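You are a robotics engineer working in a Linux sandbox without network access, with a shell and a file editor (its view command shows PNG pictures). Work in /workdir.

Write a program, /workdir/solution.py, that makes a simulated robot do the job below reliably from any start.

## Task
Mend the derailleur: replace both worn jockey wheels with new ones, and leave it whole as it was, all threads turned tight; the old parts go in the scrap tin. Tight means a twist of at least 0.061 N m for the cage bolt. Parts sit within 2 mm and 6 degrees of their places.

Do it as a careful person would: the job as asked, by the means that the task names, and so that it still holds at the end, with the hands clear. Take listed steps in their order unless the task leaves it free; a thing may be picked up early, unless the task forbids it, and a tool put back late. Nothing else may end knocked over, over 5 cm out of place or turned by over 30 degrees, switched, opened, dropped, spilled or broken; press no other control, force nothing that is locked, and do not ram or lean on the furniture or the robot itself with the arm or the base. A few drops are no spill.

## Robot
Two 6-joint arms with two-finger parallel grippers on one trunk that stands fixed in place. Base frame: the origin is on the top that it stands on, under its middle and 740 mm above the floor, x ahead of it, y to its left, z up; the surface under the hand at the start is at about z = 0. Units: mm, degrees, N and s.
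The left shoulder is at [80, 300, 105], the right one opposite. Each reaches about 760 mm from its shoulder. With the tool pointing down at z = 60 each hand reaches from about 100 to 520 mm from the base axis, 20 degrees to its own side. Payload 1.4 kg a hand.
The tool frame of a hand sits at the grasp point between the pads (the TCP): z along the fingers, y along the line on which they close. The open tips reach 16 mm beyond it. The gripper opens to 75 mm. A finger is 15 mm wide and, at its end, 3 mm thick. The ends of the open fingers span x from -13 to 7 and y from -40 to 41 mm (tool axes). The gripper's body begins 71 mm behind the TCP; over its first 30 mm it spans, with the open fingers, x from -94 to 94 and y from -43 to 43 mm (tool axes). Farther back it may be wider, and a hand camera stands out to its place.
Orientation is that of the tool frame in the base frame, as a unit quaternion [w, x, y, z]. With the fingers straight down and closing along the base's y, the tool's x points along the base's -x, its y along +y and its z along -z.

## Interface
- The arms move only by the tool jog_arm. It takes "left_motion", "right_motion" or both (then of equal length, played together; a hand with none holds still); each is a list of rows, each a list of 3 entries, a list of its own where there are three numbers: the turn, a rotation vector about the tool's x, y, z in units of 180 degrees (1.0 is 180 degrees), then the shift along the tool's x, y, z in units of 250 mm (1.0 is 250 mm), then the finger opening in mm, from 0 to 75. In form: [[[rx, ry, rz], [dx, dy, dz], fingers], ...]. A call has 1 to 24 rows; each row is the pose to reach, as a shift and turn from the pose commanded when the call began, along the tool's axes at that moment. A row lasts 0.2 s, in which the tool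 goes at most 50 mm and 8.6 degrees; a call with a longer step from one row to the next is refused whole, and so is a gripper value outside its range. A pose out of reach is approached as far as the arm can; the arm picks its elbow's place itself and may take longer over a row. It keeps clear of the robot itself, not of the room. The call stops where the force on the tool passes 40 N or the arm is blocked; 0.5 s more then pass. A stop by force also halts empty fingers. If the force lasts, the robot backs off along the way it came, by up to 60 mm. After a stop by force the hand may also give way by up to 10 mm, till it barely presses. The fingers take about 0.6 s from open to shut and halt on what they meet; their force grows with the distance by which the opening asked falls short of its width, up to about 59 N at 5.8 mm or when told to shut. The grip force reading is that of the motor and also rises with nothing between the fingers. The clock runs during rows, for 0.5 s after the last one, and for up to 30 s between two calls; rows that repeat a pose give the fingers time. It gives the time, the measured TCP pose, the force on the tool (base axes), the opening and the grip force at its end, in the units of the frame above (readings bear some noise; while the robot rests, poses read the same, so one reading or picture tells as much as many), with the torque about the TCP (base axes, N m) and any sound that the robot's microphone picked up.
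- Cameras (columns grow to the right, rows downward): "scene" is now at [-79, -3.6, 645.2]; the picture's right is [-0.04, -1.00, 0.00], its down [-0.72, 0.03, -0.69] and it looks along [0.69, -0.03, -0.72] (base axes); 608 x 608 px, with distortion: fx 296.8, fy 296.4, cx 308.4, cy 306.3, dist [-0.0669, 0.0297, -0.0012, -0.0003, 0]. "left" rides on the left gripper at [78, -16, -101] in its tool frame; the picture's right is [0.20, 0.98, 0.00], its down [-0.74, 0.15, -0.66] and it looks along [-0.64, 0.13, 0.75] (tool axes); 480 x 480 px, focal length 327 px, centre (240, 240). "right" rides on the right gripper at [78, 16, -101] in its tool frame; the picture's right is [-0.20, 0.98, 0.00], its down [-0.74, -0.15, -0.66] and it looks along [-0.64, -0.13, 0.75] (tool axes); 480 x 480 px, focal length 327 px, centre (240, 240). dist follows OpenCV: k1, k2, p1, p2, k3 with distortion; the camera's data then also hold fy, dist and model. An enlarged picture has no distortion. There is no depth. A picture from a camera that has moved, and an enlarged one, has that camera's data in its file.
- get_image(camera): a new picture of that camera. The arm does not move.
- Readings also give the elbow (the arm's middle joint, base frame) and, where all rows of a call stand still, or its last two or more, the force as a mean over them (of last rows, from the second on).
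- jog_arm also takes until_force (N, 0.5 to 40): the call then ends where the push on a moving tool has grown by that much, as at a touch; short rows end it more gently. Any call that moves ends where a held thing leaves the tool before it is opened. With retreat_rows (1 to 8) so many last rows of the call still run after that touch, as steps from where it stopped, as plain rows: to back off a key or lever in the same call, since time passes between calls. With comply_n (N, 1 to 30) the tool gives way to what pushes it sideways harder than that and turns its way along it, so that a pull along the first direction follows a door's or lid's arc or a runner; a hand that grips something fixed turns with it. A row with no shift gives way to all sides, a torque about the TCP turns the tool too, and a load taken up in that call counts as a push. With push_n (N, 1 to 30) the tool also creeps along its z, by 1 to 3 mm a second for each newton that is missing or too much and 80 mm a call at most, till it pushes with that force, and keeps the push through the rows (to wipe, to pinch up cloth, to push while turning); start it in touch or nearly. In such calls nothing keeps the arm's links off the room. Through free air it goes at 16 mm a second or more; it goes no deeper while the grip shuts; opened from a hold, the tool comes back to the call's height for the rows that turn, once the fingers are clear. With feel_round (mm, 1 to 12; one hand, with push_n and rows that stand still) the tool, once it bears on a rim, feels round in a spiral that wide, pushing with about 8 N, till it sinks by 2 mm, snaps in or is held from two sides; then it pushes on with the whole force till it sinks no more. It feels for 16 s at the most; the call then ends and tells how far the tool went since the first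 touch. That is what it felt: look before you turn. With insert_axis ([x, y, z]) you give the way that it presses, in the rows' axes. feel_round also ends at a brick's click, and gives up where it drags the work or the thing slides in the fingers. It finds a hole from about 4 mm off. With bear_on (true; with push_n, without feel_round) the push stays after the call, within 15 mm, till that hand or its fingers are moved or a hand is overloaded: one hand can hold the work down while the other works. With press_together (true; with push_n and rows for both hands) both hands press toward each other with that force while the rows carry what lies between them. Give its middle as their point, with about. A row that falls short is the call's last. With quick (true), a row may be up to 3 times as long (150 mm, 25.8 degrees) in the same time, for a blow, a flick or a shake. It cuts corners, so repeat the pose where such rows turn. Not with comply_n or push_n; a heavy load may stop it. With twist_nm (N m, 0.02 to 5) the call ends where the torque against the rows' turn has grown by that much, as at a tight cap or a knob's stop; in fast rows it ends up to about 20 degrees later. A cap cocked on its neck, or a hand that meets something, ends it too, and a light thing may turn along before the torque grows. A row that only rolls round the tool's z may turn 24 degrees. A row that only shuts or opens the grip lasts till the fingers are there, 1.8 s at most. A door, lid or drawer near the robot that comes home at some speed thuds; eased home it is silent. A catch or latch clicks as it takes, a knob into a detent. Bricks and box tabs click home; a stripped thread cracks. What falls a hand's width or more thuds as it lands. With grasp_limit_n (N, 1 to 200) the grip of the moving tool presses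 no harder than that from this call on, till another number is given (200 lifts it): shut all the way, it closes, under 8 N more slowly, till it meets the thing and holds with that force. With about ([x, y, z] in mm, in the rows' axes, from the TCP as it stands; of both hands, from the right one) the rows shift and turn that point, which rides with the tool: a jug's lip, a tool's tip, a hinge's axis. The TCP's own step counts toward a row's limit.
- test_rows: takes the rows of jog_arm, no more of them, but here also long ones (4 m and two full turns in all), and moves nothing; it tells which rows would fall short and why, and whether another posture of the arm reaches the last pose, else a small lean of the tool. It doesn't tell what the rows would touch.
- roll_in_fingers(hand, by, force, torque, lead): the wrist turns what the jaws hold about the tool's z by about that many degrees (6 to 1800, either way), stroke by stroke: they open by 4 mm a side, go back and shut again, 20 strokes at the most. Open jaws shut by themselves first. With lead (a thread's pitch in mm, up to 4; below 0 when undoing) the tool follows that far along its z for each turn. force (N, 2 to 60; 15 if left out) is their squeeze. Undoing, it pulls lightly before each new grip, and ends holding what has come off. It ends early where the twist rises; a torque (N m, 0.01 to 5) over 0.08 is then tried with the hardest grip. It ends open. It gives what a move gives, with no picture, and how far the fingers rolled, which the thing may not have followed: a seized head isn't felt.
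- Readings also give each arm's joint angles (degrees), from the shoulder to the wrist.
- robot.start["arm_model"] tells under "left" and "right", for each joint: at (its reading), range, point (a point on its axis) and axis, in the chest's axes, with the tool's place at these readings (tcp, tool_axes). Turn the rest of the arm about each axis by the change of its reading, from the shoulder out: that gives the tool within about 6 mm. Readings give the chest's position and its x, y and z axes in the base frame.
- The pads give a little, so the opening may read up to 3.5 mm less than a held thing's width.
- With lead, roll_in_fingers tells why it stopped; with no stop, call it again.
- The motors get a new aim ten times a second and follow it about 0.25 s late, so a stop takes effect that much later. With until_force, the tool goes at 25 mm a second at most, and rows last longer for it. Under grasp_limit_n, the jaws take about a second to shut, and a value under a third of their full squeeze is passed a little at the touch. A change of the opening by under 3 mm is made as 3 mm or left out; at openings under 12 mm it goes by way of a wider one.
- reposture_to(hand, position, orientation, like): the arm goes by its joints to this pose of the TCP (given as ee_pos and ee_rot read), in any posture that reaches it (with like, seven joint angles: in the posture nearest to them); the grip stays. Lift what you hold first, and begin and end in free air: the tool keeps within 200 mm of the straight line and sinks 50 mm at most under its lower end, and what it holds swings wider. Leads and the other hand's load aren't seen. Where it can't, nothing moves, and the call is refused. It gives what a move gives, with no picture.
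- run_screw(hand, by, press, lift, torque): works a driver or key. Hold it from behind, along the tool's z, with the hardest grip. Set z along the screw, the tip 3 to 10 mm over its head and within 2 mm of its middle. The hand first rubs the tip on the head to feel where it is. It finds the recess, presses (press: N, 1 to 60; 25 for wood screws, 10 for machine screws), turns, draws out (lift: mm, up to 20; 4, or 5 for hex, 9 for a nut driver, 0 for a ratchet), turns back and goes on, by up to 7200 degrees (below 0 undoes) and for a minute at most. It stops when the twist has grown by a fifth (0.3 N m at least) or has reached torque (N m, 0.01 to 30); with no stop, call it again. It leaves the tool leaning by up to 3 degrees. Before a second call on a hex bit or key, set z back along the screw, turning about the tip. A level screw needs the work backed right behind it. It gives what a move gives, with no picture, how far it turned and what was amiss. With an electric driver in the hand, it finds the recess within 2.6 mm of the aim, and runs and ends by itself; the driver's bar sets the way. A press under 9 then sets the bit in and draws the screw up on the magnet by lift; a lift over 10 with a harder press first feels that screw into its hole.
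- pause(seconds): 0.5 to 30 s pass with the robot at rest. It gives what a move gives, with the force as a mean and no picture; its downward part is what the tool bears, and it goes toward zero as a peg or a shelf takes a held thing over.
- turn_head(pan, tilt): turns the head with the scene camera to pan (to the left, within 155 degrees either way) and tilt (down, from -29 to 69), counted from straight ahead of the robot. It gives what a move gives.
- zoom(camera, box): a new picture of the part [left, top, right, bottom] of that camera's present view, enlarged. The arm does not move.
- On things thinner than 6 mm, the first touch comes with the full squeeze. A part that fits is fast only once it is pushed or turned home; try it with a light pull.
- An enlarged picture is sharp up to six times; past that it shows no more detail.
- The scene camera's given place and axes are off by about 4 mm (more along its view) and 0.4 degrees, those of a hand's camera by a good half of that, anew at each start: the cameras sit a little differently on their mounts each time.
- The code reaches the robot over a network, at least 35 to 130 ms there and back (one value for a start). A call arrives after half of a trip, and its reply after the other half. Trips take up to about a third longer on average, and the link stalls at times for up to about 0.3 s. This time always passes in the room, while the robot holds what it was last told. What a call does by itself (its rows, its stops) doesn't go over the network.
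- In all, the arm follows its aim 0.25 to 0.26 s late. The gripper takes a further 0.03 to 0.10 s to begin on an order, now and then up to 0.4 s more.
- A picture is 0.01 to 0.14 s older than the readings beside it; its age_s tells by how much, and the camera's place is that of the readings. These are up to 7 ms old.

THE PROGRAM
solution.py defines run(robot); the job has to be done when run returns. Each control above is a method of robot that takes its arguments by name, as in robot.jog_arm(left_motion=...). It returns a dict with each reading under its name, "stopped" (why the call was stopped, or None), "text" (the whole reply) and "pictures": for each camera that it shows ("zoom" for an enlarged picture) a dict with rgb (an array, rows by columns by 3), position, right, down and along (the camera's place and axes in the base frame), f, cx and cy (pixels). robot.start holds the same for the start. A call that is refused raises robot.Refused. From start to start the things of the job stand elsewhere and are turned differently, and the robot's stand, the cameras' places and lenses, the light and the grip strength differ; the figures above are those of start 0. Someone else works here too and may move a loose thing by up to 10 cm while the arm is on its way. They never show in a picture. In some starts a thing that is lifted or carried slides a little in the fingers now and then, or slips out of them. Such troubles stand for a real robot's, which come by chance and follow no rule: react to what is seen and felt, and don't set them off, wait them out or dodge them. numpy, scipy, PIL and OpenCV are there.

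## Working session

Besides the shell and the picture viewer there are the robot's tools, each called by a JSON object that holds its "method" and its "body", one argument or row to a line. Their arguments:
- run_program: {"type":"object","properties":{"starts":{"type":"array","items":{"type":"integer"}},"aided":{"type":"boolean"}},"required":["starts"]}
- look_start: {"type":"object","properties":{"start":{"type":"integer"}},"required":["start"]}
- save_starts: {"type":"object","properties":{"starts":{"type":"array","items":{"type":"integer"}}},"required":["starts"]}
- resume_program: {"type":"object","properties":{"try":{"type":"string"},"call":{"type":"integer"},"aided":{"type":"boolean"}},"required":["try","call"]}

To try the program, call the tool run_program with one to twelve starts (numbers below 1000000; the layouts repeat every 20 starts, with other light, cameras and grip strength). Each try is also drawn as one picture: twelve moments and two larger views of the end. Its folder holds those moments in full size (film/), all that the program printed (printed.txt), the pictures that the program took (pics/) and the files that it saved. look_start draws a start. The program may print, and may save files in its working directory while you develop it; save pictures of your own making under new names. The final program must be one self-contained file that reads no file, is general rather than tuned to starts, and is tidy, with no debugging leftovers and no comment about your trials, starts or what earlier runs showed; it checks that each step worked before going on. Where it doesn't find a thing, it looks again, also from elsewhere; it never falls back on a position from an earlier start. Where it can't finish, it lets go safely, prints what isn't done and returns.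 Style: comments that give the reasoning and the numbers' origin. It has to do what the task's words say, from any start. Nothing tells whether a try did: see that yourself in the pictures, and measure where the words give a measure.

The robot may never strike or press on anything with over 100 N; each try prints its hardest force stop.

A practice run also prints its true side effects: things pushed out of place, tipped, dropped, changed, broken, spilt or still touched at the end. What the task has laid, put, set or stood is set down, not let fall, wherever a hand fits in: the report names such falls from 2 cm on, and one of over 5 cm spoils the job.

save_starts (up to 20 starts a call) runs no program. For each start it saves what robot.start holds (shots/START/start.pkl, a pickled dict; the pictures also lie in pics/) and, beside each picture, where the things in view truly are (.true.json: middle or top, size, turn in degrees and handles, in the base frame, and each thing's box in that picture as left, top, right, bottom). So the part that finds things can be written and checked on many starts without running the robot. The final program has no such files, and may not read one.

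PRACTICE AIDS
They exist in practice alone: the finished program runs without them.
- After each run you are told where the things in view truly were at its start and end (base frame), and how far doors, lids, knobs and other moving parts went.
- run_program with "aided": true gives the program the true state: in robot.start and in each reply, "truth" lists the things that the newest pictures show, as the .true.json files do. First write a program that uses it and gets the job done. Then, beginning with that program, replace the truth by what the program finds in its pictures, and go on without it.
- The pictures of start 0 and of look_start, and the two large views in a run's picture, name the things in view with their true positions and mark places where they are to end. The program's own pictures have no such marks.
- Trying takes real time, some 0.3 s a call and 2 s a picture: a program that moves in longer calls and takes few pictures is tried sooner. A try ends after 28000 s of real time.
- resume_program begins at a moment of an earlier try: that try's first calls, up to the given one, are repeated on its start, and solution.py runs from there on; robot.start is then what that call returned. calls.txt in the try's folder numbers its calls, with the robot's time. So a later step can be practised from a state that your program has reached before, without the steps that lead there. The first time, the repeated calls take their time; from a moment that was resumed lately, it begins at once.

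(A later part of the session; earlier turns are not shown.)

{"method": "run_program", "body": {
  "starts": [0,6,12,14],
  "aided": true
}}

```text
start 0: the program ran to its end; ended at 1145 s after 693 calls; force stops 0; side effects: none; picture: runs/029_start0/film.png
truly, at the start (base frame, mm): red jockey wheel middle [265.0, 90.0, 25.0], turned -90.0 degrees; red jockey wheel middle [265.0, 175.0, 25.0], turned -90.0 degrees; silver cage plate middle [295.0, -55.0, 56.0], turned -90.0 degrees; worn jockey wheel middle [295.0, -19.0, 50.0], turned -90.0 degrees; worn jockey wheel middle [295.0, -91.0, 50.0], turned -90.0 degrees; scrap tin top [380.0, -270.0, 13.0], turned -90.0 degrees; scrap tin middle [380.0, -270.0, 22.0], turned -90.0 degrees; yellow hex driver middle [420.0, -165.0, 71.0], turned -90.0 degrees; derailleur job board middle [335.0, -55.0, 25.0], turned -90.0 degrees; long-cage derailleur middle [349.0, -30.0, 32.0], turned -90.0 degrees; derailleur leaflet middle [594.0, -30.0, 133.0], turned -91.0 degrees
truly, at the end (base frame, mm): red jockey wheel middle [291.0, -89.0, 50.0], turned -75.0 degrees; red jockey wheel middle [292.0, -17.0, 50.0], turned -132.0 degrees; silver cage plate middle [292.0, -53.0, 56.0], turned -91.0 degrees; cage bolt middle [236.0, -153.0, 26.0], turned 177.0 degrees; cage bolt middle [249.0, -147.0, 12.0], turned 150.0 degrees; worn jockey wheel middle [403.0, -267.0, 17.0], turned -136.0 degrees; worn jockey wheel middle [350.0, -266.0, 17.0], turned 179.0 degrees; scrap tin top [374.0, -269.0, 13.0], turned -91.0 degrees; scrap tin middle [374.0, -269.0, 22.0], turned -91.0 degrees; yellow hex driver middle [414.0, -165.0, 71.0], turned -91.0 degrees; derailleur job board middle [332.0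, -53.0, 25.0], turned -91.0 degrees; long-cage derailleur middle [345.0, -29.0, 32.0], turned -91.0 degrees
Stopped: the right cage bolt is not between the fingers.  Not done: starting the right cage bolt; starting the left cage bolt; tightening the left cage bolt; tightening the right cage bolt.

start 6: the program crashed; ended at 642 s after 328 calls; force stops 0; side effects: jockey worn is still touched; mech board is still touched; yellow driver is still touched; picture: runs/029_start6/film.png
truly, at the start (base frame, mm): red jockey wheel middle [265.0, 190.0, 25.0], turned -90.0 degrees; red jockey wheel middle [265.0, 275.0, 25.0], turned -90.0 degrees; silver cage plate middle [295.0, 45.0, 56.0], turned -90.0 degrees; worn jockey wheel middle [295.0, 81.0, 50.0], turned -90.0 degrees; worn jockey wheel middle [295.0, 9.0, 50.0], turned -90.0 degrees; scrap tin top [380.0, -170.0, 13.0], turned -90.0 degrees; scrap tin middle [380.0, -170.0, 22.0], turned -90.0 degrees; long-cage derailleur middle [349.0, 70.0, 32.0], turned -90.0 degrees; yellow hex driver middle [420.0, -65.0, 71.0], turned -90.0 degrees; derailleur job board middle [335.0, 45.0, 25.0], turned -90.0 degrees; derailleur leaflet middle [585.0, 45.0, 133.0], turned -90.0 degrees
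truly, at the end (base frame, mm): red jockey wheel middle [179.0, 284.0, 25.0], turned -103.0 degrees; red jockey wheel middle [198.0, 367.0, 25.0], turned -103.0 degrees; silver cage plate middle [81.0, -62.0, 22.0], turned -103.0 degrees; cage bolt middle [100.0, 50.0, 26.0], turned 131.0 degrees; cage bolt middle [94.0, 23.0, 26.0], turned 155.0 degrees; worn jockey wheel middle [183.0, 171.0, 50.0], turned -103.0 degrees; worn jockey wheel middle [315.0, -4.0, 122.0], turned -81.0 degrees; scrap tin top [209.0, -92.0, 13.0], turned -103.0 degrees; yellow hex driver middle [272.0, 3.0, 71.0], turned 85.0 degrees; scrap tin middle [209.0, -92.0, 22.0], turned -103.0 degrees; long-cage derailleur middle [233.0, 148.0, 32.0], turned -103.0 degrees; derailleur job board middle [215.0, 127.0, 25.0], turned -103.0 degrees; derailleur leaflet middle [590.0, 42.0, 133.0], turned -91.0 degrees
 Not done: scrapping the right worn wheel; scrapping the left worn wheel; fitting the right new wheel; fitting the left new wheel; putting the cage plate back; starting the right cage bolt; starting the left cage bolt; tightening the left cage bolt; tightening the right cage bolt.
Traceback (most recent call last):
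  File "solution.py", line 1758, in run
    try: Job(robot).do()
         ~~~~~~~~~~~~~^^
  File "solution.py", line 1670, in do
    self.lay_aside()
    ~~~~~~~~~~~~~~^^
  File "solution.py", line 1401, in lay_aside
    self.move_part(part, self.holder_seats(part) if part.kind is BOLT else self.spots(part))
    ~~~~~~~~~~~~~~^^^^^^^^^^^^^^^^^^^^^^^^^^^^^^^^^^^^^^^^^^^^^^^^^^^^^^^^^^^^^^^^^^^^^^^^^^
  File "solution.py", line 1395, in move_part
    self.put(hand, seat, yaw_there)
    ~~~~~~~~^^^^^^^^^^^^^^^^^^^^^^^
  File "solution.py", line 1350, in put
    self.hover(hand, seat.pose.p + up(seat.rise + part.kind.hover), self.heading(hand, seat, yaw))
    ~~~~~~~~~~^^^^^^^^^^^^^^^^^^^^^^^^^^^^^^^^^^^^^^^^^^^^^^^^^^^^^^^^^^^^^^^^^^^^^^^^^^^^^^^^^^^^
  File "solution.py", line 1178, in hover
    view = self.look(hand)
  File "solution.py", line 1166, in look
    hand.move(hand.pose.shifted(z=12), 60)
    ~~~~~~~~~^^^^^^^^^^^^^^^^^^^^^^^^^^^^^
  File "solution.py", line 922, in move
    return self.glide(self.line(goal, speed), opening)
           ~~~~~~~~~~^^^^^^^^^^^^^^^^^^^^^^^^^^^^^^^^^
  File "solution.py", line 910, in glide
    stopped = self.follow(poses, opening)
  File "solution.py", line 895, in follow
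    return self.drive(goals[1:], opening, **manner)
           ~~~~~~~~~~^^^^^^^^^^^^^^^^^^^^^^^^^^^^^^
  File "solution.py", line 886, in drive
    return self.send(commands, opening, **({"quick": True} if quick else {}))
           ~~~~~~~~~^^^^^^^^^^^^^^^^^^^^^^^^^^^^^^^^^^^^^^^^^^^^^^^^^^^^^^^^^
  File "solution.py", line 844, in send
    reply = self.robot.jog_arm(**{self.side + "_motion": rows}, **options)
  File "solution.py", line 1719, in g
    r = f(**k); CALLS[0] += 1
Refused: row 8 steps farther than a row can; nothing moved

start 12: the program ran to its end; ended at 1226 s after 633 calls; force stops 1, the hardest at 40 N; side effects: none; picture: runs/029_start12/film.png
truly, at the start (base frame, mm): red jockey wheel middle [265.0, 40.0, 25.0], turned -90.0 degrees; red jockey wheel middle [265.0, 125.0, 25.0], turned -90.0 degrees; silver cage plate middle [295.0, -105.0, 56.0], turned -90.0 degrees; worn jockey wheel middle [295.0, -69.0, 50.0], turned -90.0 degrees; worn jockey wheel middle [295.0, -141.0, 50.0], turned -90.0 degrees; scrap tin top [380.0, -320.0, 13.0], turned -90.0 degrees; scrap tin middle [380.0, -320.0, 22.0], turned -90.0 degrees; yellow hex driver middle [420.0, -215.0, 71.0], turned -90.0 degrees; derailleur job board middle [335.0, -105.0, 25.0], turned -90.0 degrees; long-cage derailleur middle [349.0, -80.0, 32.0], turned -90.0 degrees; derailleur leaflet middle [591.0, -75.0, 133.0], turned -88.0 degrees
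truly, at the end (base frame, mm): red jockey wheel middle [294.0, -140.0, 50.0], turned -67.0 degrees; red jockey wheel middle [296.0, -68.0, 50.0], turned -55.0 degrees; silver cage plate middle [295.0, -104.0, 56.0], turned -91.0 degrees; cage bolt middle [295.0, -68.0, 57.0], turned 79.0 degrees; cage bolt middle [294.0, -140.0, 57.0], turned -124.0 degrees; worn jockey wheel middle [405.0, -323.0, 17.0], turned -150.0 degrees; worn jockey wheel middle [353.0, -317.0, 17.0], turned -177.0 degrees; scrap tin top [380.0, -320.0, 13.0], turned -90.0 degrees; scrap tin middle [380.0, -320.0, 22.0], turned -90.0 degrees; yellow hex driver middle [420.0, -215.0, 71.0], turned -90.0 degrees; derailleur job board middle [335.0, -105.0, 25.0], turned -90.0 degrees; long-cage derailleur middle [349.0, -80.0, 32.0], turned -91.0 degrees
Both jockey wheels are replaced and both bolts are tight.

start 14: the program ran to its end; ended at 101 s after 47 calls; force stops 0; side effects: none; picture: runs/029_start14/film.png
truly, at the start (base frame, mm): red jockey wheel middle [215.0, 90.0, 25.0], turned -90.0 degrees; red jockey wheel middle [215.0, 175.0, 25.0], turned -90.0 degrees; silver cage plate middle [245.0, -55.0, 56.0], turned -90.0 degrees; worn jockey wheel middle [245.0, -19.0, 50.0], turned -90.0 degrees; worn jockey wheel middle [245.0, -91.0, 50.0], turned -90.0 degrees; scrap tin top [260.0, -189.0, 13.0], turned -95.0 degrees; yellow hex driver middle [370.0, -165.0, 71.0], turned -90.0 degrees; scrap tin middle [260.0, -189.0, 22.0], turned -95.0 degrees; derailleur job board middle [285.0, -55.0, 25.0], turned -90.0 degrees; derailleur leaflet middle [552.0, -31.0, 133.0], turned -91.0 degrees; long-cage derailleur middle [298.0, -30.0, 32.0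], turned -90.0 degrees
truly, at the end (base frame, mm): red jockey wheel middle [215.0, 90.0, 25.0], turned -90.0 degrees; red jockey wheel middle [215.0, 175.0, 25.0], turned -90.0 degrees; silver cage plate middle [245.0, -55.0, 56.0], turned -90.0 degrees; cage bolt middle [245.0, -19.0, 57.0], turned -90.0 degrees; cage bolt middle [245.0, -91.0, 57.0], turned -90.0 degrees; worn jockey wheel middle [245.0, -19.0, 50.0], turned -90.0 degrees; worn jockey wheel middle [245.0, -91.0, 50.0], turned -90.0 degrees; scrap tin top [260.0, -189.0, 13.0], turned -95.0 degrees; scrap tin middle [260.0, -189.0, 22.0], turned -95.0 degrees; yellow hex driver middle [370.0, -165.0, 71.0], turned -90.0 degrees; derailleur job board middle [285.0, -55.0, 25.0], turned -90.0 degrees; long-cage derailleur middle [298.0, -30.0, 32.0], turned -90.0 degrees
Stopped: the scrap tin has been moved.  Not done: making room at the holder; easing the right cage bolt; taking out the left cage bolt; taking out the right cage bolt; taking off the cage plate; scrapping the right worn wheel; scrapping the left worn wheel; fitting the right new wheel; fitting the left new wheel; putting the cage plate back; starting the right cage bolt; starting the left cage bolt; tightening the left cage bolt; tightening the right cage bolt.
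```

```bash
cd /workdir/runs; cat > ../dev/lg.sh <<'EOF'
#!/bin/bash
sed 's/np.float64//g' /workdir/runs/$1/dev.txt | grep -v "^CHECKPOINT\|^bolt hand" | cut -c1-${2:-200}
EOF
chmod +x ../dev/lg.sh; ../dev/lg.sh 029_start12 170
```

```text
STEP 0 finding the board [0, 0]
mount right 79 0.86 [1.41 0.51 0.22]
mount left 80 0.87 [ 1.28 -0.46  2.13]
  fit 0 board 591 0.75 [ 333.2  -110.09    8.46] yaw 0.1 tilt 1.2 moved [0. 0. 0.] [0. 0. 0.]
  fit 1 board 591 0.75 [ 332.63 -110.1     9.46] yaw -0.1 tilt 1.2 moved [0. 0. 0.] [0. 0. 0.]
  fit 2 tin 75 0.54 [  20.29 -224.44    9.  ] yaw 89.9 tilt 0.0 moved [0. 0. 0.] [0. 0. 0.]
TROUBLE the scrap tin is not to be seen [4, 7.2]
mount right 79 0.86 [0. 0. 0.]
mount left 80 0.87 [0. 0. 0.]
  fit 3 board 586 0.76 [ 332.55 -110.18    9.52] yaw -0.1 tilt 1.2 moved [0. 0. 0.] [0. 0. 0.]
  fit 4 board 590 0.76 [ 332.54 -110.15    9.62] yaw -0.1 tilt 1.2 moved [0. 0. 0.] [0. 0. 0.]
  fit 5 tin 68 0.49 [  20.52 -224.3     9.  ] yaw 90.8 tilt 0.0 moved [0. 0. 0.] [0. 0. 0.]
TROUBLE the scrap tin is not to be seen [8, 12.1]
mount right 79 0.86 [0. 0. 0.]
mount left 80 0.87 [0. 0. 0.]
  fit 6 board 577 0.74 [ 332.65 -110.13    9.45] yaw -0.1 tilt 1.2 moved [0. 0. 0.] [0. 0. 0.]
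  fit 7 board 600 0.76 [ 332.63 -110.09    9.44] yaw -0.1 tilt 1.2 moved [0. 0. 0.] [0. 0. 0.]
  fit 8 tin 102 0.74 [  49.28 -211.45    9.02] yaw 0.5 tilt 0.0 moved [0. 0. 0.] [0. 0. 0.]
STEP 1 making room at the holder [22, 41.9]
STEP 2 easing the right cage bolt [22, 41.9]
  fit 9 hole 0 53 0.83 [-39.88  -0.16  58.  ] yaw 0.0 tilt 0.0 moved [ 0.12 -0.16  0.  ] [-0. -0.  0.]
stroke 0 0 r t 62.6 tip [-39.69 -39.68  59.94] yaw 122.1 tilt 1.0 w 6.6 grip 53.8 F [ 1.6  0.6 -0.3] T [0.04, -0.07, 0.01]  
  fit 10 hole 0 36 0.92 [-40.6    0.35  58.  ] yaw 0.0 tilt 0.0 moved [-0.6   0.35  0.  ] [-0. -0.  0.]
stroke 0 180 r t 72.5 tip [-40.55 -38.47  60.55] yaw 122.1 tilt 0.6 w 6.6 grip 54.0 F [3.9 0.4 1.1] T [-0.03, 0.12, -0.04]  
stroke 0 360 r t 80.5 tip [-40.06 -38.94  60.95] yaw 122.1 tilt 0.9 w 6.6 grip 53.8 F [2.5 0.3 0.5] T [-0.01, 0.05, -0.04]  
stroke 0 540 r t 88.6 tip [-40.88 -38.16  61.87] yaw 122.2 tilt 0.6 w 6.0 grip 54.3 F [3.1 2.  1.5] T [-0.05, 0.04, -0.04]  
stroke 0 720 r t 96.7 tip [-40.77 -38.01  61.81] yaw 122.2 tilt 0.4 w 6.6 grip 54.0 F [2.6 1.8 1.7] T [0.0, 0.01, -0.02]  
  fit 11 hole 0 38 0.88 [-40.61   0.44  58.  ] yaw 0.0 tilt 0.0 moved [-0.61  0.44  0.  ] [-0. -0.  0.]
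stroke 0 900 r t 105.3 tip [-40.06 -38.73  62.22] yaw 122.1 tilt 0.9 w 6.6 grip 53.6 F [3.6 1.  0.6] T [0.04, 0.11, -0.04]  
stroke 0 1080 r t 113.4 tip [-39.61 -39.35  62.5 ] yaw 122.3 tilt 1.0 w 6.6 grip 54.3 F [2.3 1.5 0.9] T [-0.09, 0.09, -0.04]  
STEP 3 taking out the left cage bolt [50, 116.7]
  fit 12 hole 1 37 0.93 [-39.91   0.25  58.  ] yaw 0.0 tilt 0.0 moved [0.09 0.25 0.  ] [ 0. -0.  0.]
stroke 1 0 r t 135.9 tip [-41.79  35.79  60.23] yaw 132.8 tilt 0.3 w 6.9 grip 53.5 F [2.2 1.3 0.1] T [0.03, 0.02, -0.02]  
  fit 13 hole 1 24 0.89 [-39.81   0.22  58.  ] yaw -0.0 tilt 0.0 moved [ 0.19  0.22 -0.  ] [ 0.  0. -0.]
stroke 1 180 r t 147.3 tip [-39.93  34.67  60.9 ] yaw 133.1 tilt 0.4 w 6.9 grip 53.5 F [2.  2.4 0.2] T [-0.04, 0.03, -0.01]  
stroke 1 360 r t 156.8 tip [-39.41  33.98  60.74] yaw 133.0 tilt 0.4 w 6.9 grip 54.2 F [ 1.6  2.1 -0.1] T [0.01, -0.07, -0.05]  
stroke 1 540 r t 166.5 tip [-39.1   33.39  61.83] yaw 132.6 tilt 0.6 w 6.9 grip 53.6 F [ 2.9 -0.4  0.4] T [-0.01, 0.1, -0.07]  
stroke 1 720 r t 176.0 tip [-39.7   33.72  61.32] yaw 132.7 tilt 0.4 w 6.9 grip 54.3 F [3.2 1.4 0.7] T [-0.02, 0.07, -0.08]  
  fit 14 hole 1 24 0.89 [-40.3    0.49  58.  ] yaw 0.0 tilt 0.0 moved [-0.3   0.49 -0.  ] [-0.  0.  0.]
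stroke 1 900 r t 184.6 tip [-40.01  33.96  61.28] yaw 132.5 tilt 0.7 w 6.9 grip 53.9 F [ 2.3  2.2 -0.1] T [-0.04, -0.07, -0.03]  
stroke 1 1080 r t 194.1 tip [-39.99  33.8   62.86] yaw 132.8 tilt 0.4 w 6.9 grip 54.3 F [4.2 3.7 1.8] T [-0.03, 0.05, -0.05]  
stroke 1 1260 r t 202.3 tip [-40.24  33.74  62.21] yaw 132.8 tilt 0.5 w 6.9 grip 54.4 F [1.9 1.1 1. ] T [-0.01, -0.03, -0.09]  
stroke 1 1440 r t 210.2 tip [-40.    34.11  62.84] yaw 132.7 tilt 0.6 w 6.9 grip 53.8 F [3.1 1.6 0.2] T [0.04, 0.04, -0.04]  
  fit 15 hole 1 25 0.96 [-40.09   0.57  58.  ] yaw 0.0 tilt 0.0 moved [-0.09  0.57 -0.  ] [-0.  0.  0.]
stroke 1 1620 r t 218.6 tip [-39.61  33.79  62.16] yaw 132.9 tilt 0.5 w 6.9 grip 54.4 F [3.5 1.5 0.2] T [0.02, 0.12, -0.02]  
stroke 1 1800 r t 228.2 tip [-39.08  33.29  63.55] yaw 132.7 tilt 0.4 w 6.9 grip 53.7 F [2.4 1.1 1.5] T [0.01, 0.0, -0.06]  
stroke 1 1980 r t 237.7 tip [-39.68  33.51  63.76] yaw 132.8 tilt 0.6 w 6.9 grip 54.2 F [2.5 0.7 1.2] T [-0.02, 0.03, -0.04]  
stroke 1 2160 r t 247.2 tip [-39.61  33.86  63.83] yaw 132.8 tilt 0.5 w 6.9 grip 54.0 F [2.9 1.6 0.7] T [0.01, 0.04, 0.0]  
  fit 16 hole 1 23 0.96 [-39.76   0.59  58.  ] yaw -0.0 tilt 0.0 moved [0.24 0.59 0.  ] [ 0. -0. -0.]
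stroke 1 2340 r t 258.7 tip [-39.17  33.47  63.75] yaw 132.8 tilt 0.7 w 6.9 grip 54.1 F [2.3 1.3 0.1] T [0.02, 0.0, -0.04]  
holds left cage bolt [-1.31  0.   24.49] r t 258.7 tip [-39.61  35.05  64.4 ] yaw 133.0 tilt 0.6 w 6.9 grip 54.1 F [2.3 1.3 0.1] T [0.02, 0.0, -0.04]  
  fit 17 hole 1 29 0.72 [-40.47   0.6   58.  ] yaw -0.0 tilt 0.0 moved [-0.47  0.6   0.  ] [-0.  0. -0.]
  fit 18 hole 1 37 0.8 [-40.41   0.69  58.  ] yaw 0.0 tilt 0.0 moved [-0.41  0.69  0.  ] [0. 0. 0.]
lift test 0.1
choose left cage bolt [0.64] right [ -95. -101.   19.] (None, (25.226041462822423))
  fit 19 tin from hand 79 0.94 [  43.35 -214.85    8.7 ] yaw 0.2 tilt 0.1 moved [-5.93 -3.4  -0.3 ] [ 0.01  0.09 -0.34]
  fit 20 held left cage bolt 20 1.0 [ -95.16 -101.75   37.9 ] yaw -108.0 tilt 0.1 moved [ 0.17 -0.18  0.16] [ 0.  0. -0.]
  look 16 right t 282.3 fit 116 0.66 tip [-97.16 -99.49  38.96] surprise [-1.12  1.48 -0.08] yaw 25.7 tilt 0.8 chi 23
   hop left cage bolt [0. 0.] [-1.88 -0.68 -2.47] F 1 t 287
  home left cage bolt [-1.58 -0.42  5.84]
   hop left cage bolt [0. 0.] [-1.01 -0.04 -2.22] F 2 t 295
  home left cage bolt [-0.23 -0.4   5.87]
   hop left cage bolt [0. 0.] [-0.16 -0.56 -2.02] F 2 t 305
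  home left cage bolt [-0.96  1.27  5.8 ]
  fit 21 held left cage bolt 20 1.0 [ -95.65 -101.26   39.  ] yaw -108.1 tilt 0.3 moved [-0.76 -0.2  -0.11] [-0. -0. -0.]
   hop left cage bolt [0.7 0. ] [ 0.66  0.   -0.78] F 2 t 321
   hop left cage bolt [0.22 0.67] [ 0.63  0.31 -0.82] F 4 t 328
   hop left cage bolt [-0.57  0.41] [-0.39 -1.41 -3.93] F 1 t 336
  home left cage bolt [ 0.15 -0.88  0.34]
DONE left cage bolt [ -94.85 -101.88   19.  ] t 341.3 calls 166 [([240.0, -207.0, 26.0], 165.0, 0), ([294.0, -140.0, 60.0], 91.0, 0)]
STEP 4 taking out the right cage bolt [166, 341.3]
  fit 22 hole 0 57 0.95 [-40.36   0.36  58.  ] yaw -0.0 tilt 0.0 moved [-0.36  0.36  0.  ] [ 0. -0. -0.]
stroke 0 1260 r t 364.1 tip [-41.43 -35.27  62.4 ] yaw 122.4 tilt 0.3 w 6.6 grip 53.7 F [ 1.5  1.6 -0.1] T [0.04, -0.03, -0.06]  
  fit 23 hole 0 38 0.84 [-39.7   -0.29  58.  ] yaw 0.0 tilt 0.0 moved [ 0.3  -0.29  0.  ] [-0. -0.  0.]
stroke 0 1440 r t 372.7 tip [-39.69 -37.78  63.54] yaw 122.1 tilt 0.4 w 6.6 grip 54.1 F [3.  0.2 1.6] T [-0.01, 0.1, -0.07]  
stroke 0 1620 r t 380.8 tip [-39.75 -37.91  63.1 ] yaw 122.2 tilt 0.3 w 6.6 grip 54.2 F [2.2 2.5 0.7] T [-0.03, -0.06, -0.07]  
stroke 0 1800 r t 388.9 tip [-39.76 -38.12  63.37] yaw 122.1 tilt 0.5 w 6.9 grip 53.9 F [3.4 1.6 0.7] T [-0.02, 0.07, -0.05]  
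stroke 0 1980 r t 397.0 tip [-40.14 -37.2   63.67] yaw 122.5 tilt 0.2 w 6.6 grip 54.4 F [1.8 0.5 0.7] T [0.07, -0.05, -0.02]  
  fit 24 hole 0 31 0.94 [-39.86   0.21  58.  ] yaw -0.0 tilt 0.0 moved [0.14 0.21 0.  ] [-0. -0. -0.]
stroke 0 2160 r t 405.5 tip [-40.09 -37.02  63.37] yaw 122.2 tilt 0.3 w 6.9 grip 53.9 F [2.1 1.1 0.5] T [0.0, 0.06, 0.0]  
stroke 0 2340 r t 413.4 tip [-39.87 -36.93  63.38] yaw 122.4 tilt 0.3 w 6.9 grip 54.1 F [1.1 1.2 0.2] T [0.01, -0.02, -0.07]  
holds right cage bolt [ 1.12  0.   23.57] r t 413.4 tip [-40.71 -35.06  63.46] yaw 122.8 tilt 0.4 w 6.9 grip 54.1 F [1.1 1.2 0.2] T [0.01, -0.02, -0.07]  
  fit 25 hole 0 42 0.82 [-39.91  -0.07  58.  ] yaw -0.0 tilt 0.0 moved [ 0.09 -0.07 -0.  ] [ 0.  0. -0.]
  fit 26 hole 0 46 0.96 [-40.38   0.52  58.  ] yaw -0.0 tilt 0.0 moved [-0.38  0.52  0.  ] [-0. -0. -0.]
lift test 0.8
choose right cage bolt [0.64] right [ -95. -129.   19.] (None, (17.706334541206246))
  fit 27 tin from hand 66 0.78 [  42.59 -212.18    8.94] yaw 0.3 tilt 0.0 moved [-0.76  2.68 -0.06] [0.03 0.03 0.09]
  fit 28 held right cage bolt 20 1.0 [ -93.62 -128.74   38.79] yaw -105.2 tilt 0.3 moved [1.34 0.3  0.17] [ 0.  0. -0.]
   hop right cage bolt [0. 0.] [-0.22 -0.05 -1.05] F 4 t 438
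   hop right cage bolt [0. 0.] [-0.25 -0.21 -1.01] F 4 t 441
   hop right cage bolt [0. 0.] [-0.6  -0.31 -1.08] F 3 t 448
  fit 29 held right cage bolt 20 1.0 [ -95.07 -127.91   38.89] yaw -105.1 tilt 0.5 moved [0.05 0.02 0.02] [-0.  0. -0.]
   hop right cage bolt [0.7 0. ] [-0.43 -0.69 -4.43] F -0 t 460
  home right cage bolt [-0.21  0.05 -0.26]
DONE right cage bolt [ -95.21 -128.95   19.  ] t 465.7 calls 233 [([240.0, -206.0, 26.0], 165.0, 0), ([239.0, -233.0, 26.0], 157.0, 0)]
STEP 5 taking off the cage plate [233, 465.7]
choose cage plate [  inf  1.36 96.49   inf] right [ -84. -215.   24.] (90.0, 90.0)
choose cage plate [  inf  1.36 96.49   inf] right [ -84. -215.   24.] (90.0, 90.0)
  fit 30 cage plate 138 0.64 [-40.04   0.97  58.04] yaw -0.5 tilt 0.6 moved [-0.04  0.97  0.04] [ 0.54 -0.18 -0.51]
  fit 31 cage plate 87 0.75 [-39.75   0.89  58.08] yaw -0.4 tilt 0.6 moved [ 0.29 -0.08  0.04] [0.08 0.06 0.09]
holds cage plate [-1.26  0.1  10.52] r t 484.5 tip [-39.66  -0.39  53.6 ] yaw 89.1 tilt 0.2 w 15.0 grip 33.7 F [2.7 1.  0.2] T [0.01, 0.05, 0.0]  
  fit 32 tin from hand 60 0.95 [  44.47 -216.73    8.96] yaw -0.1 tilt 0.0 moved [ 1.88 -4.55 -0.04] [-0.01  0.01 -0.37]
  fit 33 held cage plate 89 0.76 [ -84.78 -213.59   47.  ] yaw -0.4 tilt 0.6 moved [ 0.1   0.29 -0.58] [0.35 0.07 0.05]
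  fit 34 cage plate 126 0.62 [ -85.13 -214.69   23.97] yaw -0.8 tilt 0.8 moved [-0.64  0.39 -0.03] [-0.74  0.34 -0.68]
DONE cage plate [ -85.13 -214.69   23.97] t 503.3 calls 259 [([250.0, -320.0, 22.0], -90.0, 0)]
STEP 6 scrapping the right worn wheel [259, 503.3]
choose right worn wheel [ 0.6   0.86 94.88 95.06] right [  18.47 -216.69   17.  ] ((82.41208257134758), (-5.527551952423863))
choose right worn wheel [ 0.6   0.86 94.88 95.06] right [  18.47 -216.69   17.  ] ((82.41208257134758), (-5.527551952423863))
holds right worn wheel [-0.46  0.03 11.64] r t 524.1 tip [-39.88 -36.25  46.64] yaw 82.4 tilt 0.2 w 46.8 grip 32.1 F [-0.2 -0.6  1.1] T [0.0, 0.0, 0.01]  
  fit 35 tin from hand 52 0.56 [  44.96 -215.91    8.84] yaw -0.5 tilt 0.0 moved [ 0.49  0.81 -0.16] [ 0.01 -0.01 -0.42]
  fit 36 held right worn wheel 57 0.29 [  16.81 -218.34   46.26] yaw -92.3 tilt 2.1 moved [-0.41 -0.25  0.25] [ 0.06 -2.23 -4.13]
  look 41 right t 545.1 fit 30 0.86 tip [  16.65 -213.67   30.33] surprise [-0.14  2.62 -0.43] yaw -5.0 tilt 0.1 chi 21
  fit 37 right worn wheel 107 0.49 [  17.08 -213.06   17.08] yaw -92.7 tilt 1.6 moved [-1.38  3.2   0.08] [ 0.83 -1.39 -5.  ]
DONE right worn wheel [  17.08 -213.06   17.08] t 545.1 calls 280 [([295.0, -68.0, 50.0], -91.0, 0), ([353.0, -317.0, 17.0], -177.0, 0)]
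STEP 7 scrapping the left worn wheel [280, 545.1]
choose left worn wheel [ 0.6  91.12] right [  70.47 -216.76   17.  ] ((53.127110318412235), (-4.7209100482043596))
choose left worn wheel [ 0.6  91.12] right [  70.47 -216.76   17.  ] ((53.127110318412235), (-4.7209100482043596))
holds left worn wheel [ 0.12  1.15 11.58] r t 565.1 tip [-38.76  35.99  46.58] yaw 52.9 tilt 0.2 w 47.1 grip 32.0 F [1.2 0.8 0.7] T [-0.03, 0.07, 0.04]  
  fit 38 tin from hand 45 0.59 [  44.18 -215.      8.7 ] yaw -0.8 tilt 0.0 moved [-0.29  1.72 -0.3 ] [ 0.01  0.02 -0.76]
  fit 39 held left worn wheel 35 0.16 [  70.49 -216.77   47.28] yaw -58.3 tilt 2.2 moved [ 1.49 -2.05  0.22] [ 0.26  2.25 -0.97]
  fit 40 left worn wheel 123 0.55 [  69.75 -218.2    17.11] yaw -66.1 tilt 1.3 moved [-1.55 -2.33  0.11] [ 0.65 -1.14 -8.62]
DONE left worn wheel [  69.75 -218.2    17.11] t 585.7 calls 302 [([405.0, -323.0, 17.0], -150.0, 0), ([353.0, -317.0, 17.0], -177.0, 0)]
STEP 8 fitting the right new wheel [302, 585.7]
choose right new wheel [0.33 4.86] right [-39.86 -35.79  50.  ] ((57.828788241024654), (82.41208257134758))
  fit 41 post 0 88 1.0 [-39.18 -37.23  56.  ] yaw -0.0 tilt 0.0 moved [ 0.68 -1.44  0.  ] [ 0. -0. -0.]
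choose right new wheel [0.33 5.69] right [-39.18 -37.23  50.  ] ((57.828788241024654), (82.09338633686144))
  fit 42 tin from hand 0 0.0 [  44.47 -216.73    9.  ] yaw -0.1 tilt 0.0 moved [0. 0. 0.] [0. 0. 0.]
  fit 43 right new wheel 219 0.91 [-69.87 145.12  24.82] yaw -8.3 tilt 0.3 moved [ 0.13  0.12 -0.18] [ 0.19 -0.2  -8.26]
  fit 44 right new wheel 180 0.86 [-69.3  145.01  24.86] yaw -7.9 tilt 0.5 moved [ 0.57 -0.11  0.04] [ 0.12 -0.18  0.33]
holds right new wheel [-0.84 -0.11  9.96] r t 622.5 tip [-69.82 144.34  19.82] yaw 57.8 tilt 0.3 w 47.4 grip 32.3 F [-1.8 -1.5  0.2] T [0.02, 0.04, -0.01]  
  fit 45 held right new wheel 197 0.87 [-40.04 -37.28  65.45] yaw 16.6 tilt 0.2 moved [-0.03 -0.04  0.14] [-0.05  0.03  0.02]
   hop right new wheel [0. 0.] [-0.09 -0.36 -3.63] F -0 t 639
  home right new wheel [-0.18  0.37  1.62]
  fit 46 right new wheel 223 0.9 [-39.37 -37.01  50.09] yaw 16.2 tilt 0.2 moved [-0.   -0.16  0.09] [ 0.02 -0.17 -0.2 ]
DONE right new wheel [-39.37 -37.01  50.09] t 644.7 calls 341 [([296.0, -142.0, 50.0], -66.0, 0), ([265.0, 125.0, 25.0], -90.0, 0)]
STEP 9 fitting the left new wheel [341, 644.7]
choose left new wheel [0.4  0.33] right [-39.76  36.59  50.  ] ((13.385551367073703), (53.127110318412235))
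  fit 47 post 1 87 0.99 [-39.47  34.85  56.  ] yaw 0.0 tilt 0.0 moved [ 0.28 -1.74  0.  ] [ 0. -0.  0.]
choose left new wheel [0.43 0.33] right [-39.47  34.85  50.  ] ((13.385551367073703), (52.871140356262146))
  fit 48 tin from hand 0 0.0 [  44.47 -216.73    9.  ] yaw -0.1 tilt 0.0 moved [0. 0. 0.] [0. 0. 0.]
  fit 49 left new wheel 239 0.92 [-70.06 230.32  25.46] yaw -8.1 tilt 0.5 moved [-0.06  0.32  0.46] [ 0.13 -0.46 -8.1 ]
  fit 50 left new wheel 199 0.88 [-68.76 231.15  24.92] yaw -9.5 tilt 0.1 moved [ 1.3   0.83 -0.55] [ 0.02  0.46 -1.38]
holds left new wheel [-0.06  0.    9.75] r t 677.8 tip [-68.82 231.13  19.67] yaw 13.3 tilt 0.0 w 46.2 grip 32.0 F [2.2 5.  2.6] T [-0.07, -0.01, 0.0]  
  fit 51 held left new wheel 199 0.86 [-41.09  36.28  66.1 ] yaw 30.5 tilt 0.3 moved [ 0.27  0.22 -0.45] [ 0.11 -0.08  0.02]
   hop left new wheel [0. 0.] [-1.39 -0.86 -0.84] F 0 t 701
   hop left new wheel [0. 0.] [-0.61 -0.49 -2.59] F -0 t 709
  home left new wheel [-0.18  0.98 -0.05]
  fit 52 left new wheel 220 0.91 [-39.95  36.14  49.75] yaw 30.1 tilt 0.3 moved [-0.3   0.31 -0.25] [-0.01 -0.28 -0.12]
DONE left new wheel [-39.95  36.14  49.75] t 714.5 calls 388 [([295.0, -141.0, 50.0], -66.0, 0), ([295.0, -69.0, 50.0], -52.0, 0)]
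STEP 10 putting the cage plate back [388, 714.5]
choose cage plate [  inf  1.36 96.5    inf] right [-39.33  -1.19  58.  ] (89.16745525318476, 90.23102919575797)
  fit 53 post 0 75 0.85 [-39.87 -36.7   56.  ] yaw 0.0 tilt 0.0 moved [-0.69  0.53 -0.  ] [-0.  0.  0.]
  fit 54 post 1 88 1.0 [-39.55  35.5   56.  ] yaw 0.0 tilt 0.0 moved [-0.08  0.65  0.  ] [ 0. -0.  0.]
choose cage plate [  inf  1.36 96.31   inf] right [-39.71  -0.6   58.  ] (89.16745525318476, 89.75077365946129)
  fit 55 tin from hand 51 0.94 [  44.56 -217.69    9.01] yaw 0.1 tilt 0.0 moved [ 0.09 -0.96  0.01] [-0.    0.01  0.19]
  fit 56 cage plate 150 0.69 [ -84.97 -215.69   23.98] yaw -0.3 tilt 0.7 moved [ 0.17 -1.01  0.  ] [0.09 0.04 0.49]
  fit 57 cage plate 79 0.69 [ -84.95 -214.07   23.81] yaw 0.1 tilt 0.5 moved [ 0.02  1.62 -0.17] [0.54 0.12 0.46]
holds cage plate [-0.45  0.1  11.22] r t 739.5 tip [ -84.83 -214.52   20.03] yaw 89.8 tilt 0.4 w 15.0 grip 32.3 F [1.4 0.9 0. ] T [0.0, 0.0, 0.0]  
  look 66 right t 752.0 fit 157 0.86 tip [-39.01  -2.75  62.91] surprise [ 1.35 -2.33 -0.03] yaw 89.0 tilt 0.8 chi 21
  fit 58 held cage plate 80 0.69 [-39.14  -1.94  65.96] yaw -0.5 tilt 0.6 moved [ 0.03  0.37 -0.72] [0.65 0.12 0.18]
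  look 67 right t 754.3 fit 169 0.84 tip [-41.43   1.49  60.33] surprise [-1.42  2.35  0.25] yaw 89.7 tilt 0.9 chi 22
   hop cage plate [0. 0.] [-0.07 -1.07  0.32] F 2 t 760
   hop cage plate [0. 0.] [-0.21 -0.91 -1.56] F 1 t 765
  home cage plate [-0.34  0.17  0.22]
  fit 59 cage plate 151 0.74 [-39.63  -0.26  57.89] yaw -0.8 tilt 0.6 moved [ 0.42  0.18 -0.11] [ 0.43  0.48 -0.52]
DONE cage plate [-39.63  -0.26  57.89] t 769.7 calls 429 [([295.0, -105.0, 56.0], -91.0, 0)]
  fit 60 hole 0 80 0.87 [-39.87  -0.08  58.  ] yaw -0.8 tilt 0.0 moved [-0.24  0.18  0.  ] [ 0.  0. -0.]
  fit 61 hole 1 82 0.89 [-40.3   -0.26  58.  ] yaw -0.8 tilt 0.0 moved [-0.67  0.   -0.  ] [-0. -0.  0.]
  fit 62 hole 0 81 0.84 [-39.86  -0.44  58.  ] yaw -0.8 tilt 0.0 moved [-0.23 -0.18 -0.  ] [ 0. -0. -0.]
  fit 63 hole 1 82 0.9 [-40.12  -0.28  58.  ] yaw -0.8 tilt 0.0 moved [-0.49 -0.02  0.  ] [ 0. -0. -0.]
plate heights [-0.27 -0.08] [-40.39 -36.07 -39.78  35.74] [-40.38 -36.44 -39.61  35.72] [-39.87 -36.7  -39.55  35.5 ]
STEP 11 starting the right cage bolt [442, 790.7]
  fit 64 tin from hand 51 0.88 [  42.37 -212.77    8.9 ] yaw 0.1 tilt 0.0 moved [-2.11  3.95 -0.1 ] [0.01 0.02 0.18]
holds right cage bolt [ 1.76  0.   26.99] r t 806.7 tip [ -93.5  -128.81   31.01] yaw 17.3 tilt 0.4 w 6.0 grip 53.7 F [0.2 0.4 1.1] T [-0.01, 0.02, -0.02] stopped in row 
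  fit 65 held right cage bolt 26 1.0 [ -97.81 -129.04   29.29] yaw -105.0 tilt 0.5 moved [-0.1   0.45 -0.23] [-0. -0.  0.]
  fit 66 hole 0 62 0.86 [-39.5   -0.74  58.  ] yaw -0.8 tilt 0.0 moved [ 0.13 -0.49 -0.  ] [ 0. -0.  0.]
  fit 67 held right cage bolt 24 1.0 [-40.84 -35.43  71.45] yaw -0.2 tilt 0.3 moved [-0.31  1.67  0.44] [-0.  0.  0.]
   hop right cage bolt [0. 0.] [-0.3   0.09 -3.32] F 0 t 825
  home right cage bolt [ 0.61  0.39 -0.8 ]
stroke 0 2200 r t 830.0 tip [-39.43 -38.46  65.49] yaw -57.9 tilt 0.2 w 6.0 grip 53.9 F [1.9 2.3 3.2] T [-0.07, -0.02, 0.09]  stops so far: 1, the hardest at 40 N
  fit 68 hole 0 33 0.72 [-40.15  -0.45  58.  ] yaw -0.8 tilt 0.0 moved [-0.52 -0.19  0.  ] [0. 0. 0.]
stroke 0 2020 r t 839.8 tip [-39.27 -37.76  64.59] yaw -58.0 tilt 0.4 w 6.0 grip 53.5 F [ 1.2 -0.2  1.6] T [-0.04, -0.07, 0.03]  stops so far: 1, the hardest at 40 N
stroke 0 1840 r t 847.9 tip [-39.79 -37.6   63.04] yaw -57.6 tilt 0.3 w 6.6 grip 53.6 F [1.6 1.5 2. ] T [-0.15, 0.02, 0.03]  stops so far: 1, the hardest at 40 N
stroke 0 1660 r t 857.4 tip [-39.87 -37.68  63.  ] yaw -57.6 tilt 0.1 w 6.6 grip 54.3 F [1.9 0.8 2.3] T [-0.14, -0.01, 0.03]  stops so far: 1, the hardest at 40 N
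stroke 0 1480 r t 865.6 tip [-39.83 -37.52  62.07] yaw -57.8 tilt 0.2 w 6.9 grip 54.0 F [ 2.6  1.7 -0.2] T [0.03, -0.02, 0.09]  stops so far: 1, the hardest at 40 N
  fit 69 hole 0 14 0.44 [-40.02  -0.73  58.  ] yaw -0.8 tilt 0.0 moved [-0.39 -0.47 -0.  ] [ 0. -0. -0.]
stroke 0 1300 r t 875.5 tip [-39.96 -37.62  61.77] yaw -57.9 tilt 0.4 w 6.6 grip 53.5 F [ 0.5  1.1 -0.2] T [-0.07, 0.05, 0.1]  stops so far: 1, the hardest at 40 N
stroke 0 1120 r t 883.8 tip [-40.06 -37.38  61.54] yaw -58.0 tilt 0.1 w 6.6 grip 54.0 F [3.  2.6 2.1] T [-0.07, 0.08, 0.05]  stops so far: 1, the hardest at 40 N
STEP 12 starting the left cage bolt [486, 887.0]
  fit 70 tin from hand 49 0.88 [  39.43 -214.49    8.88] yaw 0.2 tilt 0.0 moved [-5.05  2.23 -0.12] [0.   0.01 0.32]
holds left cage bolt [ 0.48  0.   24.48] r t 903.5 tip [ -94.63 -101.31   28.48] yaw 24.6 tilt 0.2 w 6.6 grip 54.1 F [ 0.  -0.6  0.3] T [0.06, -0.02, 0.02]  stops so far:
  fit 71 held left cage bolt 22 1.0 [ -95.55 -100.06   31.65] yaw -108.1 tilt 0.1 moved [-0.1  -0.01 -0.01] [-0. -0. -0.]
  fit 72 hole 1 60 0.82 [-41.12  -0.14  58.  ] yaw -0.8 tilt 0.0 moved [-1.49  0.11 -0.  ] [-0. -0.  0.]
  fit 73 held left cage bolt 21 0.95 [-38.93  36.96  69.48] yaw -0.1 tilt 0.2 moved [0.   0.   0.01] [-0. -0. -0.]
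   hop left cage bolt [0. 0.] [-0.18 -0.19  0.55] F 4 t 926
   hop left cage bolt [0. 0.] [ 0.17 -0.91  0.55] F 3 t 933
   hop left cage bolt [0. 0.] [ 0.27 -1.49 -2.07] F -1 t 940
  home left cage bolt [ 0.26 -0.21  0.97]
stroke 1 2200 r t 946.3 tip [-38.25  33.44  65.73] yaw -47.2 tilt 0.3 w 6.6 grip 53.8 F [3.1 3.  3.1] T [-0.08, 0.02, -0.01]  stops so far: 1, the hardest at 40 N
  fit 74 hole 1 27 0.79 [-40.    -0.58  58.  ] yaw -0.8 tilt 0.0 moved [-0.37 -0.33  0.  ] [0. 0. 0.]
stroke 1 2020 r t 956.2 tip [-39.44  34.44  63.04] yaw -47.0 tilt 0.3 w 6.6 grip 54.3 F [1.4 2.3 0. ] T [0.03, 0.0, 0.0]  stops so far: 1, the hardest at 40 N
stroke 1 1840 r t 967.1 tip [-39.77  34.62  62.58] yaw -47.0 tilt 0.4 w 6.6 grip 53.8 F [-0.2 -0.6 -0.2] T [0.01, -0.02, 0.09]  stops so far: 1, the hardest at 40 N
stroke 1 1660 r t 975.0 tip [-40.15  35.28  61.67] yaw -46.9 tilt 0.4 w 6.6 grip 53.5 F [2.  1.  1.5] T [0.06, -0.04, 0.06]  stops so far: 1, the hardest at 40 N
stroke 1 1480 r t 983.0 tip [-40.29  35.42  61.85] yaw -46.3 tilt 0.6 w 6.6 grip 54.1 F [1.2 2.1 0.1] T [0.04, 0.0, 0.03]  stops so far: 1, the hardest at 40 N
  fit 75 hole 1 35 0.92 [-40.42  -0.6   58.  ] yaw -0.8 tilt 0.0 moved [-0.79 -0.35  0.  ] [0. 0. 0.]
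stroke 1 1300 r t 994.2 tip [-40.07  35.17  62.43] yaw -47.0 tilt 0.3 w 6.6 grip 54.2 F [2.  2.4 1.8] T [-0.03, -0.02, 0.06]  stops so far: 1, the hardest at 40 N
stroke 1 1120 r t 1006.6 tip [-39.82  34.98  61.11] yaw -46.8 tilt 0.1 w 6.6 grip 53.5 F [3.3 1.7 0.8] T [-0.06, -0.01, 0.03]  stops so far: 1, the hardest at 40 N
STEP 13 tightening the left cage bolt [549, 1009.9]
  fit 76 hole 1 43 0.8 [-40.24  -0.28  58.  ] yaw -0.8 tilt 0.0 moved [-0.61 -0.03  0.  ] [ 0.  0. -0.]
stroke 1 940 r t 1030.7 tip [-39.83  34.8   61.4 ] yaw -46.9 tilt 0.0 w 6.6 grip 53.6 F [1.8 2.1 0.9] T [-0.02, -0.05, 0.03]  stops so far: 1, the hardest at 40 N
  fit 77 hole 1 35 0.9 [-40.15  -0.68  58.  ] yaw -0.8 tilt 0.0 moved [-0.52 -0.43  0.  ] [ 0.  0. -0.]
stroke 1 760 r t 1040.6 tip [-40.39  35.    60.04] yaw -46.9 tilt 0.3 w 6.6 grip 54.2 F [2.  2.8 0.6] T [-0.07, -0.03, 0.02]  stops so far: 1, the hardest at 40 N
stroke 1 580 r t 1053.0 tip [-41.1   35.49  60.73] yaw -46.9 tilt 0.4 w 6.6 grip 54.1 F [1.6 1.9 1.2] T [0.02, -0.01, 0.06]  stops so far: 1, the hardest at 40 N
stroke 1 400 r t 1062.5 tip [-40.14  35.35  60.1 ] yaw -46.9 tilt 0.6 w 6.6 grip 54.0 F [3.1 2.1 0.7] T [0.01, 0.0, 0.03]  stops so far: 1, the hardest at 40 N
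stroke 1 220 r t 1073.5 tip [-40.24  35.2   59.4 ] yaw -46.8 tilt 0.2 w 6.6 grip 54.6 F [ 1.4  3.4 -0.2] T [-0.07, -0.02, 0.04]  stops so far: 1, the hardest at 40 N
  fit 78 hole 1 32 0.84 [-40.45   0.27  58.  ] yaw -0.8 tilt 0.0 moved [-0.81  0.53  0.  ] [0. 0. 0.]
stroke 1 40 r t 1082.0 tip [-40.    35.8   59.52] yaw -46.5 tilt 0.4 w 6.6 grip 53.8 F [1.4 2.1 0.9] T [-0.06, 0.0, 0.07]  stops so far: 1, the hardest at 40 N
stroke 1 -140 r t 1091.4 tip [-40.27  36.1   60.12] yaw -46.7 tilt 0.3 w 6.9 grip 53.8 F [2.  2.7 1.8] T [-0.08, 0.01, 0.07]  stops so far: 1, the hardest at 40 N
stroke 1 -320 r t 1101.0 tip [-39.92  36.58  59.76] yaw -46.9 tilt 0.4 w 6.9 grip 54.1 F [2.8 2.4 0.8] T [0.02, 0.04, 0.12]  stops so far: 1, the hardest at 40 N
stroke 1 -500 r t 1109.1 tip [-39.74  36.48  59.71] yaw -46.7 tilt 0.2 w 7.2 grip 54.0 F [2.2 2.6 1.7] T [-0.09, -0.01, 0.11]  stops so far: 1, the hardest at 40 N
tight [-0.01  0.    0.09  0.06  0.03  0.06  0.03  0.03  0.02  0.06] [0.03 0.04 0.07 0.07 0.12 0.11]
DONE left cage bolt [-39.93  36.27  50.  ] t 1112.3 calls 590 [([296.0, -68.0, 57.0], 78.0, 0), ([294.0, -140.0, 59.0], 90.0, 0)]
STEP 14 tightening the right cage bolt [590, 1112.3]
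  fit 79 hole 0 29 0.83 [-40.66   1.03  58.  ] yaw -0.8 tilt 0.0 moved [-1.03  1.29 -0.  ] [ 0. -0. -0.]
stroke 0 940 r t 1134.5 tip [-38.78 -38.93  61.27] yaw -57.7 tilt 1.0 w 6.6 grip 53.9 F [2.5 0.2 1.8] T [-0.09, 0.02, 0.08]  stops so far: 1, the hardest at 40 N
  look 92 right t 1138.8 fit 249 0.84 tip [-42.91 -33.96  60.26] surprise [-1.25  2.03  0.28] yaw 122.7 tilt 0.2 chi 20
  fit 80 hole 0 25 0.83 [-40.54   0.93  58.  ] yaw -0.8 tilt 0.0 moved [-0.91  1.19 -0.  ] [ 0. -0. -0.]
stroke 0 760 r t 1144.5 tip [-40.04 -36.24  60.66] yaw -57.8 tilt 0.2 w 6.6 grip 54.0 F [1.3 1.7 1.6] T [-0.07, 0.01, 0.06]  stops so far: 1, the hardest at 40 N
stroke 0 580 r t 1154.0 tip [-39.23 -37.5   60.06] yaw -57.9 tilt 0.5 w 6.6 grip 53.7 F [ 0.3  0.5 -0.3] T [0.01, -0.06, 0.04]  stops so far: 1, the hardest at 40 N
stroke 0 400 r t 1162.1 tip [-39.64 -37.64  60.38] yaw -57.9 tilt 0.5 w 6.6 grip 54.0 F [2.1 1.9 1.8] T [-0.14, 0.06, 0.02]  stops so far: 1, the hardest at 40 N
stroke 0 220 r t 1171.7 tip [-40.58 -36.31  59.4 ] yaw -57.2 tilt 0.2 w 6.6 grip 54.1 F [3.8 2.  0.4] T [0.03, -0.02, 0.11]  stops so far: 1, the hardest at 40 N
  fit 81 hole 0 18 0.72 [-40.6    0.12  58.  ] yaw -0.8 tilt 0.0 moved [-0.97  0.38 -0.  ] [ 0. -0. -0.]
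stroke 0 40 r t 1181.4 tip [-40.66 -36.13  59.82] yaw -57.2 tilt 0.3 w 6.9 grip 54.1 F [ 2.1  1.4 -0.4] T [-0.06, 0.02, 0.1]  stops so far: 1, the hardest at 40 N
stroke 0 -140 r t 1189.3 tip [-40.92 -35.15  59.44] yaw -57.4 tilt 0.5 w 6.9 grip 54.4 F [2.8 2.4 1.2] T [0.01, 0.01, 0.11]  stops so far: 1, the hardest at 40 N
stroke 0 -320 r t 1198.6 tip [-41.07 -34.91  60.42] yaw -57.0 tilt 0.4 w 6.9 grip 54.0 F [2.  1.6 0.5] T [-0.06, -0.01, 0.07]  stops so far: 1, the hardest at 40 N
stroke 0 -500 r t 1206.7 tip [-41.17 -35.11  59.53] yaw -56.7 tilt 0.4 w 7.2 grip 54.1 F [1.9 1.4 0.9] T [-0.06, -0.05, 0.14]  stops so far: 1, the hardest at 40 N
  fit 82 hole 0 19 0.79 [-40.45   0.7   58.  ] yaw -0.8 tilt 0.0 moved [-0.82  0.95  0.  ] [-0. -0. -0.]
stroke 0 -680 r t 1215.2 tip [-40.76 -35.26  61.07] yaw -56.6 tilt 0.3 w 6.9 grip 53.6 F [3.  2.3 1.3] T [-0.05, -0.1, 0.15]  stops so far: 1, the hardest at 40 N
tight [0.09 0.03 0.03 0.03 0.09 0.1  0.05 0.08 0.06 0.04] [0.02 0.11 0.1  0.11 0.07 0.14 0.15]
DONE right cage bolt [-40.97 -35.3   50.  ] t 1218.5 calls 631 [([295.0, -68.0, 57.0], 79.0, 0), ([294.0, -140.0, 57.0], -124.0, 0)]
```

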